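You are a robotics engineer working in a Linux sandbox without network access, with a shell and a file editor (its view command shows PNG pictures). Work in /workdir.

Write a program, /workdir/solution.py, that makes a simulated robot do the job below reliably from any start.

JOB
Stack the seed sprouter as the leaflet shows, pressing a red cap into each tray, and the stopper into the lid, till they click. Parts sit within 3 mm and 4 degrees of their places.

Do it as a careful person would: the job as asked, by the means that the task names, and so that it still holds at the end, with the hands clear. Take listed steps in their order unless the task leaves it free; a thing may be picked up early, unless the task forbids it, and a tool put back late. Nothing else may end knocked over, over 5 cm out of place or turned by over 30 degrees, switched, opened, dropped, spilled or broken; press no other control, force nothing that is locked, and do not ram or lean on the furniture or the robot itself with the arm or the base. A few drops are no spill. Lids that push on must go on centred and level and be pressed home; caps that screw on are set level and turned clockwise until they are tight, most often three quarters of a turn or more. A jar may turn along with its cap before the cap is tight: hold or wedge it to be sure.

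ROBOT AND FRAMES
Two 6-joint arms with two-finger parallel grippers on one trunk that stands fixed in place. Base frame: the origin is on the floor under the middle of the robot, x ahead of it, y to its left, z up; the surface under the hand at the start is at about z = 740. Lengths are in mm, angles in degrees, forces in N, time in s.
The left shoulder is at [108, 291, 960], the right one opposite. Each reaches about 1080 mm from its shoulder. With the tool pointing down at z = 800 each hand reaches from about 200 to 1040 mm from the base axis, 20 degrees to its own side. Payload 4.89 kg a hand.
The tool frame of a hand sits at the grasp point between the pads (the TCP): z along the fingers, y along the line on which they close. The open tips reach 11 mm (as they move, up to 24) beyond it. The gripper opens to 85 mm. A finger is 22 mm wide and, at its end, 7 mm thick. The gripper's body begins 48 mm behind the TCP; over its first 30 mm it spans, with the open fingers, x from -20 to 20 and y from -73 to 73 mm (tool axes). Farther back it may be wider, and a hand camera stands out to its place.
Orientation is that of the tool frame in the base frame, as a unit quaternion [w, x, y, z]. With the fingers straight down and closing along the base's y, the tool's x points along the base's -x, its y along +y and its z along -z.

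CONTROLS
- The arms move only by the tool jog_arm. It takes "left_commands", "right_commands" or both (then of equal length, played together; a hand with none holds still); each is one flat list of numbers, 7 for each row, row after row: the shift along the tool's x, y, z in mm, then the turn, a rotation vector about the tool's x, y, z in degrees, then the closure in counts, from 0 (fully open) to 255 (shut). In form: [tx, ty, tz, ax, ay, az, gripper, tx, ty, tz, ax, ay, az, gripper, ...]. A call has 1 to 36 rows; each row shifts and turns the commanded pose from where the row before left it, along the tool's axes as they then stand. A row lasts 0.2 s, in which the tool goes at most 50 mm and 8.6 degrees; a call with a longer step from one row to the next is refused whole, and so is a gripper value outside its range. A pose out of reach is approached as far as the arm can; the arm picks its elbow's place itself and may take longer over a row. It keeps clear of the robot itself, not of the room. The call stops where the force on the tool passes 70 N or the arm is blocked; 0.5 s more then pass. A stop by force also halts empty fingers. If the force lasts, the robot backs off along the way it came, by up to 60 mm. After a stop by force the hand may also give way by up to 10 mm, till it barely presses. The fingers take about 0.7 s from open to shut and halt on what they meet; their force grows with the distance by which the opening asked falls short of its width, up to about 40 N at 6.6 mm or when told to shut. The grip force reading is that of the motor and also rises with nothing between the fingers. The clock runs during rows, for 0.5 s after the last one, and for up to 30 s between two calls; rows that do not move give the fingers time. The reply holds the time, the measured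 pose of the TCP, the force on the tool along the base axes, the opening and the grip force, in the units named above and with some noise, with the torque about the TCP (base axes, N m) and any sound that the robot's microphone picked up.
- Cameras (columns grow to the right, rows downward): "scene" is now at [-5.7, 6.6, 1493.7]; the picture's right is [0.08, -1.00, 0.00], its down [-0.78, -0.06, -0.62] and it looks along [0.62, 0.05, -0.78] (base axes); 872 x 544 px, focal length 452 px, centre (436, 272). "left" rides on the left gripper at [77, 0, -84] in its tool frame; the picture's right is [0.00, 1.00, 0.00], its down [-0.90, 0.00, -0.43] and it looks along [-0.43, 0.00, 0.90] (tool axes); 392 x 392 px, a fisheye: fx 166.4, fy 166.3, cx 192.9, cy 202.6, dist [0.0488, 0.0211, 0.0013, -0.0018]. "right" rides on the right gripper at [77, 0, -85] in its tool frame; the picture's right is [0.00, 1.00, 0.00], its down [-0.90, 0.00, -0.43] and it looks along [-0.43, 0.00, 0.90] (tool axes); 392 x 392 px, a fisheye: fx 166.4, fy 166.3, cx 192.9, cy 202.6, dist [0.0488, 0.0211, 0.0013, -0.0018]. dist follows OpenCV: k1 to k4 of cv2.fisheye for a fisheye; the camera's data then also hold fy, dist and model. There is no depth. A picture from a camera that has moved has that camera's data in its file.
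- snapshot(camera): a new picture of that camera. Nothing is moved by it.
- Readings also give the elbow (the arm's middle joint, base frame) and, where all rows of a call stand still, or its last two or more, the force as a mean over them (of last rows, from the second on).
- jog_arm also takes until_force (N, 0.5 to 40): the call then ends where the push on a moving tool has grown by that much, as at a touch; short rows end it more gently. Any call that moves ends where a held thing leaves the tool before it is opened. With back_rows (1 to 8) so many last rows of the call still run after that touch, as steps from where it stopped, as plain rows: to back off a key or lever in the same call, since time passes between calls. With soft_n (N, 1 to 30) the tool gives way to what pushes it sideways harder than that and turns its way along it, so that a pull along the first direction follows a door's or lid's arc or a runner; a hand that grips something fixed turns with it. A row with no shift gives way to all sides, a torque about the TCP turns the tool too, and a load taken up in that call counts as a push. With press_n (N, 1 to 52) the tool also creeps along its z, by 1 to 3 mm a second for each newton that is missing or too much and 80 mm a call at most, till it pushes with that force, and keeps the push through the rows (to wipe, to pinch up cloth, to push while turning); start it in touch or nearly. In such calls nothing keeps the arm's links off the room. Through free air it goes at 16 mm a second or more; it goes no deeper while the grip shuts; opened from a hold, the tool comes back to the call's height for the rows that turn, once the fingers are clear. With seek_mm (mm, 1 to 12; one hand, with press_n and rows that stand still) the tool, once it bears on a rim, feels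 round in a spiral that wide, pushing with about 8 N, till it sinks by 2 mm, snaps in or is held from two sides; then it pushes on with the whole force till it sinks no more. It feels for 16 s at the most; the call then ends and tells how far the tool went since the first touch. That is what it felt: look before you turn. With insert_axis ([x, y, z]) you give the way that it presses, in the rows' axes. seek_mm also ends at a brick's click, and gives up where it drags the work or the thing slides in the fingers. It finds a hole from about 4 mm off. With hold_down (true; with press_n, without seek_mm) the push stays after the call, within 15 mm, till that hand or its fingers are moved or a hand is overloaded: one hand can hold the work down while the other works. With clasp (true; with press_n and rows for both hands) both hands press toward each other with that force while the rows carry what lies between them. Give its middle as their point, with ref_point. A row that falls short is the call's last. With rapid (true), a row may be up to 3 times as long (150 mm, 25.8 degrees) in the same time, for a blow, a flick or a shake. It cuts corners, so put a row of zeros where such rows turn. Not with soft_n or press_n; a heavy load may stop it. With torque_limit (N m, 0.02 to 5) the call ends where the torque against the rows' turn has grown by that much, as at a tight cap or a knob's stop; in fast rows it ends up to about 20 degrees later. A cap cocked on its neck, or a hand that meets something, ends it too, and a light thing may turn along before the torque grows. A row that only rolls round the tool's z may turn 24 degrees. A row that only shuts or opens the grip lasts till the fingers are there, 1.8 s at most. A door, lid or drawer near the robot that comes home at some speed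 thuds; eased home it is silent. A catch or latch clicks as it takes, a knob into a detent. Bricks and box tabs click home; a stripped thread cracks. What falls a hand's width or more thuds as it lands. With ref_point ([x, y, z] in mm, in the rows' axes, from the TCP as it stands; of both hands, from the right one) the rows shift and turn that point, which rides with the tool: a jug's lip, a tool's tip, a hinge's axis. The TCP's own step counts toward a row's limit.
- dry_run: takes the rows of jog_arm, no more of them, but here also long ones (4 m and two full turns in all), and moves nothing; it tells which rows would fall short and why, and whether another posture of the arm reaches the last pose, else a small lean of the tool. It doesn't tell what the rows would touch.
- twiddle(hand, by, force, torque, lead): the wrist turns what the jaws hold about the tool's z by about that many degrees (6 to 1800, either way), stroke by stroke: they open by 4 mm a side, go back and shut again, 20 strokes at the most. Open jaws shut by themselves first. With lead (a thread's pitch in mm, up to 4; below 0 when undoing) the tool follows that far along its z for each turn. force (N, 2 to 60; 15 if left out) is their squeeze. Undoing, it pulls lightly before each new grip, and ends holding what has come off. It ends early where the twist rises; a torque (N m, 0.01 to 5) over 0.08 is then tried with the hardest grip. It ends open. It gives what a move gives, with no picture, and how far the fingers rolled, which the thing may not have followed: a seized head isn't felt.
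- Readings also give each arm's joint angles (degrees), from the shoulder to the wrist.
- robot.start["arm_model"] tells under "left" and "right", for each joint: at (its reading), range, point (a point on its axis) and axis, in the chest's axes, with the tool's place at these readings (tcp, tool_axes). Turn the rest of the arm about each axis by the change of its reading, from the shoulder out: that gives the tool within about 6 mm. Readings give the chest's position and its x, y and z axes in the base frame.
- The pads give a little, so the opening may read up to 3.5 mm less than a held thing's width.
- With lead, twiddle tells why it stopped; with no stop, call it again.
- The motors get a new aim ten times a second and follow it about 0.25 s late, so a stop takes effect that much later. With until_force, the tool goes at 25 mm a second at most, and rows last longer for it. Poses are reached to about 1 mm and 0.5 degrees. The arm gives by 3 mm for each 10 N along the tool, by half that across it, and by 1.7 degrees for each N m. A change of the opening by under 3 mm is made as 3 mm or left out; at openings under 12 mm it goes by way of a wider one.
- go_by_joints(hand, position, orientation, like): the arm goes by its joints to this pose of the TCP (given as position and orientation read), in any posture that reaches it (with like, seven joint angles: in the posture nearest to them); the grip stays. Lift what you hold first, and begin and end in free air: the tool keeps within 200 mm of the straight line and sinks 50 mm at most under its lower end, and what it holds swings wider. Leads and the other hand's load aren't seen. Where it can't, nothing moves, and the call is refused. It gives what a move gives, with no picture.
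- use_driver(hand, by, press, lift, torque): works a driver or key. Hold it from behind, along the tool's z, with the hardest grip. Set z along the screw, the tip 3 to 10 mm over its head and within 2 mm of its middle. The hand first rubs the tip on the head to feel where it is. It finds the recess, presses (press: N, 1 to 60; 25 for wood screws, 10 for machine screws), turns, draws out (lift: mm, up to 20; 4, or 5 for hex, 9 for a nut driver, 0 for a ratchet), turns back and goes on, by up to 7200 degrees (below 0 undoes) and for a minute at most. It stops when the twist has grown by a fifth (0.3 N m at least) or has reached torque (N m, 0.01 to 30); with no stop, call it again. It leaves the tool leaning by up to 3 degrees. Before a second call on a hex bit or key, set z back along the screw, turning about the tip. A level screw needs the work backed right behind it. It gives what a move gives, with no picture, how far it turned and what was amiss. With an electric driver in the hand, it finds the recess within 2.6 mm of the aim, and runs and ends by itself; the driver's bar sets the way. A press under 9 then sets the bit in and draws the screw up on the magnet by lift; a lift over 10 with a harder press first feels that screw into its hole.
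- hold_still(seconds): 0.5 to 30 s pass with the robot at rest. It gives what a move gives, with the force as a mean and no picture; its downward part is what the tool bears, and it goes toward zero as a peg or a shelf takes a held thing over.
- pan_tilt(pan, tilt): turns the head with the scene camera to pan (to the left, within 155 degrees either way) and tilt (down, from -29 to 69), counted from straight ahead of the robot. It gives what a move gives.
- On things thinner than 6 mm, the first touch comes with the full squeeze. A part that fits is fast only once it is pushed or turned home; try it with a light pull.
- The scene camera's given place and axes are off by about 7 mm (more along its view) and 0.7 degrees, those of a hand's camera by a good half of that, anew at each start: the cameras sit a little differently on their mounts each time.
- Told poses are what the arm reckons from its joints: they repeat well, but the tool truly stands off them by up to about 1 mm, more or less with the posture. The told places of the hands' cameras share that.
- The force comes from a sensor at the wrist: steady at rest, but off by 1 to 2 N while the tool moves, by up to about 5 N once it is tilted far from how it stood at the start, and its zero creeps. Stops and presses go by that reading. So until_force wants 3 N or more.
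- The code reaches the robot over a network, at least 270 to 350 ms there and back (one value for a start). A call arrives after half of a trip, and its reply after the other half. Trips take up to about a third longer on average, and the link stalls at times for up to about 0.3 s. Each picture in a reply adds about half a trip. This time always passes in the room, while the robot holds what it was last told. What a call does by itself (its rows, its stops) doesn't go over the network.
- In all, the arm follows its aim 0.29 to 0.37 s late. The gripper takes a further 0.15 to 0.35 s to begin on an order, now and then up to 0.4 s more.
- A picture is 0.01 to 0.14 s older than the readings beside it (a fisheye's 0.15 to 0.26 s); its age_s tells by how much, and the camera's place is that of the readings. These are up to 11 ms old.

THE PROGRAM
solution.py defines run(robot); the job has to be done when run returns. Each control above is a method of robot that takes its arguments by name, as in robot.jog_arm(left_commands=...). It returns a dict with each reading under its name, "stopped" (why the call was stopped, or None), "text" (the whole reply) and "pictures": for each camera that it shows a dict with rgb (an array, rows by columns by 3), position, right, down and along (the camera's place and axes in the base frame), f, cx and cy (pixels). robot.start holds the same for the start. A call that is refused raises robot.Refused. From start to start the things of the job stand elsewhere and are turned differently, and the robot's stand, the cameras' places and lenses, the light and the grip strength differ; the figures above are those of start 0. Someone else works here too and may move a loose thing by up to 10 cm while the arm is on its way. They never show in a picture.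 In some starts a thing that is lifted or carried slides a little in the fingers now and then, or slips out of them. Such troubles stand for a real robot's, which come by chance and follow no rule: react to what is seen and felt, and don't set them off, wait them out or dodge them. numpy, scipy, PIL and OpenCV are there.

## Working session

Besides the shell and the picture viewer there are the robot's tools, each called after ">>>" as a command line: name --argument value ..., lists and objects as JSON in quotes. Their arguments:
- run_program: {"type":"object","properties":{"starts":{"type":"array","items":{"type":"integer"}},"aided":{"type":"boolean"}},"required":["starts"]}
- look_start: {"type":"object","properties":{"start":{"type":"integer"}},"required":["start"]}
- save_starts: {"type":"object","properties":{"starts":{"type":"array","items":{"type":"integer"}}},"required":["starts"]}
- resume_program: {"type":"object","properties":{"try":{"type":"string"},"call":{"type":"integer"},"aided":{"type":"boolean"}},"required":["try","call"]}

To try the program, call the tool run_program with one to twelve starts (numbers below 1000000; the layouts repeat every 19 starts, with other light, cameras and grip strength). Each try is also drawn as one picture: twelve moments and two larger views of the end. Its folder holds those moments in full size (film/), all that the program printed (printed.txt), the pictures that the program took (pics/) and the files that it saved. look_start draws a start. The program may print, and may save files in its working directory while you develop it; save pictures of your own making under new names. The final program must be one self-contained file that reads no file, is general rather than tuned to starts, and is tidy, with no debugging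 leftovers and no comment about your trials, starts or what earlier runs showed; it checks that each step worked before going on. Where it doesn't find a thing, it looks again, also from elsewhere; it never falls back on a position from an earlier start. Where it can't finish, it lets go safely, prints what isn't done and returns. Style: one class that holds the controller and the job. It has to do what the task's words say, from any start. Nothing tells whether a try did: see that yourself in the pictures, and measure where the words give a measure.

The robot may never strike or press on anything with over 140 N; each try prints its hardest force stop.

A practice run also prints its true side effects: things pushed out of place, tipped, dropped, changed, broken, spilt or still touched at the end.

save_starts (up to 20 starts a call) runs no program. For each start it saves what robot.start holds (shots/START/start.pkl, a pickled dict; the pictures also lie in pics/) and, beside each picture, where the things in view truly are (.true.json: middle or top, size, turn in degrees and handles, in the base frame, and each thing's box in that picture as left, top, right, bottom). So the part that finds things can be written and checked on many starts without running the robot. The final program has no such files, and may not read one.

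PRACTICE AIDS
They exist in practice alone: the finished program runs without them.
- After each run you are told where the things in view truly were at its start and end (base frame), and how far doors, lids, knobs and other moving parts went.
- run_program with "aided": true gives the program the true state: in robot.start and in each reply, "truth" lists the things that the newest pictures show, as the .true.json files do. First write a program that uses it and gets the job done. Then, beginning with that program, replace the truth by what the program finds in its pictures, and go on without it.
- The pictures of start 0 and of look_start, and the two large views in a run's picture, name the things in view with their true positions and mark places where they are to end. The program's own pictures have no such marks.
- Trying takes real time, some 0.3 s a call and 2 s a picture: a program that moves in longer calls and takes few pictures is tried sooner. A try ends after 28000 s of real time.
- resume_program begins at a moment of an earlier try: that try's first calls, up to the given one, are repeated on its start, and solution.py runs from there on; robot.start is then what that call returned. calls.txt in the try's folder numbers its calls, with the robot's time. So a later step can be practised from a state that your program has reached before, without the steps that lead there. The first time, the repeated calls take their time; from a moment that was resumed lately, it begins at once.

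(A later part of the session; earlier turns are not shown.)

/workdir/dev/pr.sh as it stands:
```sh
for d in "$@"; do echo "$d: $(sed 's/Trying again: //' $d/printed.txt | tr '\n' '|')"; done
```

View /workdir/runs/030_start74/film.png

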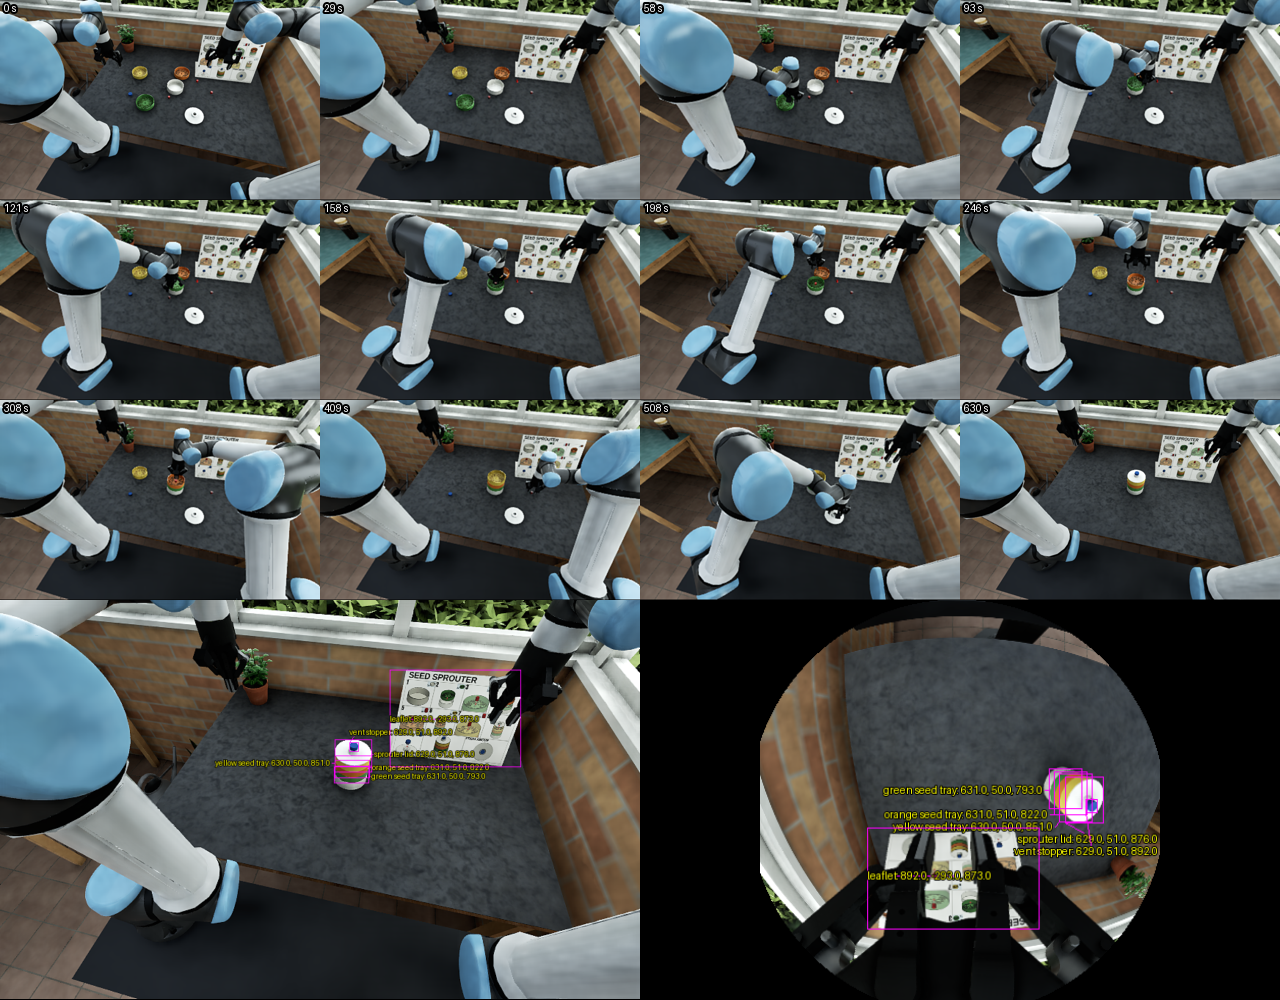

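>>> run_program --starts '[66,67,68,69,70,71,72,73,75]'

```text
start 66: the program ran to its end; ended at 552 s after 294 calls; force stops 0; side effects: none; picture: runs/031_start66/film.png
truly, at the start (base frame, mm): green seed tray middle [447.0, 279.0, 758.0], turned -17.0 degrees; orange seed tray middle [706.0, -82.0, 758.0], turned -78.0 degrees; yellow seed tray middle [793.0, 393.0, 758.0], turned -162.0 degrees; sprouter lid middle [503.0, -273.0, 753.0], turned -104.0 degrees; siphon cap middle [517.0, -17.0, 748.0], turned 89.0 degrees; siphon cap middle [696.0, 60.0, 748.0], turned -86.0 degrees; siphon cap middle [481.0, -130.0, 748.0], turned 39.0 degrees; vent stopper middle [573.0, 323.0, 750.0], turned -88.0 degrees; sprouter bowl middle [580.0, 100.0, 761.0], turned -90.0 degrees
truly, at the end (base frame, mm): green seed tray middle [581.0, 100.0, 793.0], turned -16.0 degrees; orange seed tray middle [581.0, 100.0, 822.0], turned -77.0 degrees; yellow seed tray middle [580.0, 100.0, 851.0], turned -163.0 degrees; sprouter lid middle [579.0, 100.0, 876.0], turned -105.0 degrees; vent stopper middle [579.0, 100.0, 892.0], turned -88.0 degrees
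The sprouter is stacked.

start 67: the program ran to its end; ended at 568 s after 300 calls; force stops 0; side effects: none; picture: runs/031_start67/film.png
truly, at the start (base frame, mm): green seed tray middle [556.0, 240.0, 758.0], turned -88.0 degrees; orange seed tray middle [736.0, 11.0, 758.0], turned -89.0 degrees; yellow seed tray middle [808.0, 253.0, 758.0], turned 2.0 degrees; sprouter lid middle [634.0, -222.0, 753.0], turned 146.0 degrees; siphon cap middle [727.0, 123.0, 748.0], turned 165.0 degrees; siphon cap middle [569.0, -19.0, 748.0], turned -126.0 degrees; siphon cap middle [503.0, -137.0, 748.0], turned -176.0 degrees; vent stopper middle [676.0, 257.0, 750.0], turned 179.0 degrees; sprouter bowl middle [580.0, 100.0, 761.0], turned -90.0 degrees; leaflet middle [942.0, -171.0, 873.0], turned -95.0 degrees
truly, at the end (base frame, mm): green seed tray middle [580.0, 100.0, 793.0], turned -59.0 degrees; orange seed tray middle [579.0, 100.0, 822.0], turned -89.0 degrees; yellow seed tray middle [580.0, 100.0, 851.0], turned 2.0 degrees; sprouter lid middle [580.0, 101.0, 876.0], turned 145.0 degrees; vent stopper middle [580.0, 101.0, 892.0], turned 180.0 degrees
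The sprouter is stacked.

start 68: the program ran to its end; ended at 611 s after 310 calls; force stops 0; side effects: none; picture: runs/031_start68/film.png
truly, at the start (base frame, mm): green seed tray middle [397.0, 106.0, 758.0], turned 5.0 degrees; orange seed tray middle [740.0, -40.0, 758.0], turned 76.0 degrees; yellow seed tray middle [742.0, 135.0, 758.0], turned 99.0 degrees; sprouter lid middle [676.0, -418.0, 753.0], turned -167.0 degrees; siphon cap middle [480.0, -400.0, 748.0], turned 160.0 degrees; siphon cap middle [761.0, -227.0, 748.0], turned 168.0 degrees; siphon cap middle [629.0, -223.0, 748.0], turned -96.0 degrees; vent stopper middle [506.0, 121.0, 750.0], turned 152.0 degrees; sprouter bowl middle [580.0, -50.0, 761.0], turned -90.0 degrees; leaflet middle [929.0, -360.0, 873.0], turned -90.0 degrees
truly, at the end (base frame, mm): green seed tray middle [580.0, -50.0, 793.0], turned 5.0 degrees; orange seed tray middle [579.0, -51.0, 822.0], turned 75.0 degrees; yellow seed tray middle [580.0, -50.0, 851.0], turned 98.0 degrees; sprouter lid middle [580.0, -50.0, 876.0], turned -167.0 degrees; vent stopper middle [580.0, -50.0, 892.0], turned 152.0 degrees; sprouter bowl middle [580.0, -50.0, 761.0], turned -90.0 degrees
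Trying again: the lid has moved
The sprouter is stacked.

start 69: the program ran to its end; ended at 584 s after 326 calls; force stops 0; side effects: none; picture: runs/031_start69/film.png
truly, at the start (base frame, mm): green seed tray middle [498.0, 449.0, 758.0], turned 149.0 degrees; orange seed tray middle [649.0, -47.0, 758.0], turned -165.0 degrees; yellow seed tray middle [680.0, 321.0, 758.0], turned 4.0 degrees; sprouter lid middle [577.0, -248.0, 753.0], turned 112.0 degrees; siphon cap middle [796.0, 33.0, 748.0], turned 130.0 degrees; siphon cap middle [381.0, -66.0, 748.0], turned -161.0 degrees; siphon cap middle [481.0, 135.0, 748.0], turned -33.0 degrees; vent stopper middle [573.0, 290.0, 750.0], turned -61.0 degrees; sprouter bowl middle [580.0, 150.0, 761.0], turned -90.0 degrees
truly, at the end (base frame, mm): green seed tray middle [581.0, 151.0, 793.0], turned 148.0 degrees; orange seed tray middle [580.0, 150.0, 822.0], turned -163.0 degrees; yellow seed tray middle [580.0, 149.0, 851.0], turned 3.0 degrees; sprouter lid middle [579.0, 151.0, 876.0], turned 112.0 degrees; vent stopper middle [579.0, 151.0, 892.0], turned -20.0 degrees; sprouter bowl middle [580.0, 150.0, 761.0], turned -90.0 degrees
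Trying again: the green tray has moved
The sprouter is stacked.

start 70: the program ran to its end; ended at 591 s after 309 calls; force stops 0; side effects: none; picture: runs/031_start70/film.png
truly, at the start (base frame, mm): green seed tray middle [531.0, 274.0, 758.0], turned 59.0 degrees; orange seed tray middle [754.0, -48.0, 758.0], turned 86.0 degrees; yellow seed tray middle [905.0, 248.0, 758.0], turned 62.0 degrees; sprouter lid middle [705.0, -338.0, 753.0], turned -82.0 degrees; siphon cap middle [512.0, 8.0, 748.0], turned 86.0 degrees; siphon cap middle [700.0, -185.0, 748.0], turned -41.0 degrees; siphon cap middle [531.0, 140.0, 748.0], turned -98.0 degrees; vent stopper middle [775.0, 68.0, 750.0], turned -2.0 degrees; sprouter bowl middle [630.0, 100.0, 761.0], turned -90.0 degrees
truly, at the end (base frame, mm): green seed tray middle [630.0, 99.0, 793.0], turned 58.0 degrees; orange seed tray middle [630.0, 99.0, 822.0], turned 87.0 degrees; yellow seed tray middle [630.0, 100.0, 851.0], turned 60.0 degrees; sprouter lid middle [629.0, 101.0, 876.0], turned -77.0 degrees; vent stopper middle [629.0, 101.0, 892.0], turned -33.0 degrees
The sprouter is stacked.

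start 71: the program ran to its end; ended at 603 s after 306 calls; force stops 0; side effects: none; picture: runs/031_start71/film.png
truly, at the start (base frame, mm): green seed tray middle [556.0, 305.0, 758.0], turned -83.0 degrees; orange seed tray middle [757.0, 66.0, 758.0], turned 2.0 degrees; yellow seed tray middle [797.0, 350.0, 758.0], turned 67.0 degrees; sprouter lid middle [750.0, -110.0, 753.0], turned -173.0 degrees; siphon cap middle [570.0, -234.0, 748.0], turned -76.0 degrees; siphon cap middle [626.0, -178.0, 748.0], turned 3.0 degrees; siphon cap middle [510.0, -49.0, 748.0], turned -79.0 degrees; vent stopper middle [651.0, 405.0, 750.0], turned 90.0 degrees; sprouter bowl middle [580.0, 100.0, 761.0], turned -90.0 degrees; pot of basil middle [970.0, 597.0, 865.0], turned -90.0 degrees
truly, at the end (base frame, mm): green seed tray middle [580.0, 101.0, 793.0], turned -84.0 degrees; orange seed tray middle [579.0, 100.0, 822.0], turned 2.0 degrees; yellow seed tray middle [579.0, 100.0, 851.0], turned 66.0 degrees; sprouter lid middle [578.0, 100.0, 876.0], turned -172.0 degrees; vent stopper middle [578.0, 100.0, 892.0], turned 90.0 degrees
Trying again: the cap is not where it was
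The sprouter is stacked.

start 72: the program ran to its end; ended at 553 s after 304 calls; force stops 0; side effects: none; picture: runs/031_start72/film.png
truly, at the start (base frame, mm): green seed tray middle [596.0, 245.0, 758.0], turned 97.0 degrees; orange seed tray middle [797.0, -31.0, 758.0], turned -148.0 degrees; yellow seed tray middle [797.0, 274.0, 758.0], turned 45.0 degrees; sprouter lid middle [727.0, -258.0, 753.0], turned -125.0 degrees; siphon cap middle [494.0, -207.0, 748.0], turned 165.0 degrees; siphon cap middle [635.0, -118.0, 748.0], turned 118.0 degrees; siphon cap middle [575.0, -198.0, 748.0], turned 177.0 degrees; vent stopper middle [616.0, 436.0, 750.0], turned -155.0 degrees; sprouter bowl middle [630.0, 50.0, 761.0], turned -90.0 degrees
truly, at the end (base frame, mm): green seed tray middle [630.0, 50.0, 793.0], turned 97.0 degrees; orange seed tray middle [631.0, 50.0, 822.0], turned -148.0 degrees; yellow seed tray middle [630.0, 50.0, 851.0], turned 43.0 degrees; sprouter lid middle [629.0, 51.0, 876.0], turned -125.0 degrees; vent stopper middle [629.0, 51.0, 892.0], turned -156.0 degrees
The sprouter is stacked.

start 73: the program ran to its end; ended at 660 s after 332 calls; force stops 0; side effects: none; picture: runs/031_start73/film.png
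truly, at the start (base frame, mm): green seed tray middle [667.0, 247.0, 758.0], turned 153.0 degrees; orange seed tray middle [780.0, -234.0, 758.0], turned 139.0 degrees; yellow seed tray middle [841.0, -4.0, 758.0], turned -120.0 degrees; sprouter lid middle [568.0, -261.0, 753.0], turned -21.0 degrees; siphon cap middle [490.0, 24.0, 748.0], turned -111.0 degrees; siphon cap middle [578.0, -114.0, 748.0], turned -67.0 degrees; siphon cap middle [484.0, -36.0, 748.0], turned -97.0 degrees; vent stopper middle [814.0, 228.0, 750.0], turned 131.0 degrees; sprouter bowl middle [680.0, 50.0, 761.0], turned -90.0 degrees
truly, at the end (base frame, mm): green seed tray middle [680.0, 50.0, 793.0], turned 155.0 degrees; orange seed tray middle [680.0, 50.0, 822.0], turned 141.0 degrees; yellow seed tray middle [680.0, 49.0, 851.0], turned -121.0 degrees; sprouter lid middle [680.0, 50.0, 876.0], turned -21.0 degrees; vent stopper middle [680.0, 50.0, 892.0], turned 121.0 degrees
Trying again: the orange tray has moved
The sprouter is stacked.

start 75: the program ran to its end; ended at 586 s after 323 calls; force stops 0; side effects: none; picture: runs/031_start75/film.png
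truly, at the start (base frame, mm): green seed tray middle [682.0, 446.0, 758.0], turned 4.0 degrees; orange seed tray middle [765.0, -39.0, 758.0], turned -83.0 degrees; yellow seed tray middle [932.0, 371.0, 758.0], turned -129.0 degrees; sprouter lid middle [668.0, -211.0, 753.0], turned 129.0 degrees; siphon cap middle [713.0, 326.0, 748.0], turned -49.0 degrees; siphon cap middle [615.0, 20.0, 748.0], turned -24.0 degrees; siphon cap middle [610.0, -21.0, 748.0], turned 125.0 degrees; vent stopper middle [786.0, 300.0, 750.0], turned 167.0 degrees; sprouter bowl middle [680.0, 150.0, 761.0], turned -90.0 degrees
truly, at the end (base frame, mm): green seed tray middle [680.0, 150.0, 793.0], turned 3.0 degrees; orange seed tray middle [679.0, 150.0, 822.0], turned 13.0 degrees; yellow seed tray middle [679.0, 150.0, 851.0], turned -130.0 degrees; sprouter lid middle [680.0, 151.0, 876.0], turned 89.0 degrees; vent stopper middle [680.0, 151.0, 892.0], turned 167.0 degrees
Trying again: the cap is not where it was
The sprouter is stacked.
```

```bash
cd /workdir && cmp solution.py dev/sol_v6.py && echo "solution.py is the tested clean file"; tail -5 solution.py; echo; sh dev/pr.sh runs/030_* runs/031_*; echo; ls runs/031_start75; head -12 runs/031_start75/calls.txt | cut -c1-200; echo; grep -il -E "thud|slip|crack" runs/03[01]_*/*.txt
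```

```text
solution.py is the tested clean file
                print('Trouble:', trouble)


def run(robot):
    Sprouter(robot).run()

runs/030_start57: the orange tray has moved|The sprouter is stacked.|
runs/030_start58: The sprouter is stacked.|
runs/030_start59: The sprouter is stacked.|
runs/030_start60: The sprouter is stacked.|
runs/030_start61: The sprouter is stacked.|
runs/030_start62: the orange tray has moved|the cap is not where it was|The sprouter is stacked.|
runs/030_start63: the cap is not where it was|The sprouter is stacked.|
runs/030_start64: The sprouter is stacked.|
runs/030_start65: The sprouter is stacked.|
runs/030_start74: the cap is not where it was|The sprouter is stacked.|
runs/031_start66: The sprouter is stacked.|
runs/031_start67: The sprouter is stacked.|
runs/031_start68: the lid has moved|The sprouter is stacked.|
runs/031_start69: the green tray has moved|The sprouter is stacked.|
runs/031_start70: The sprouter is stacked.|
runs/031_start71: the cap is not where it was|The sprouter is stacked.|
runs/031_start72: The sprouter is stacked.|
runs/031_start73: the orange tray has moved|The sprouter is stacked.|
runs/031_start75: the cap is not where it was|The sprouter is stacked.|

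calls.txt
film
film.png
pics
printed.txt
solution.py
1 1.8 s jog_arm
2 4.0 s jog_arm
3 4.4 s snapshot
4 8.4 s jog_arm
5 8.7 s snapshot
6 12.4 s jog_arm
7 12.7 s snapshot
8 16.5 s jog_arm
9 16.8 s snapshot
10 20.5 s jog_arm
11 20.8 s snapshot
12 24.5 s jog_arm
```

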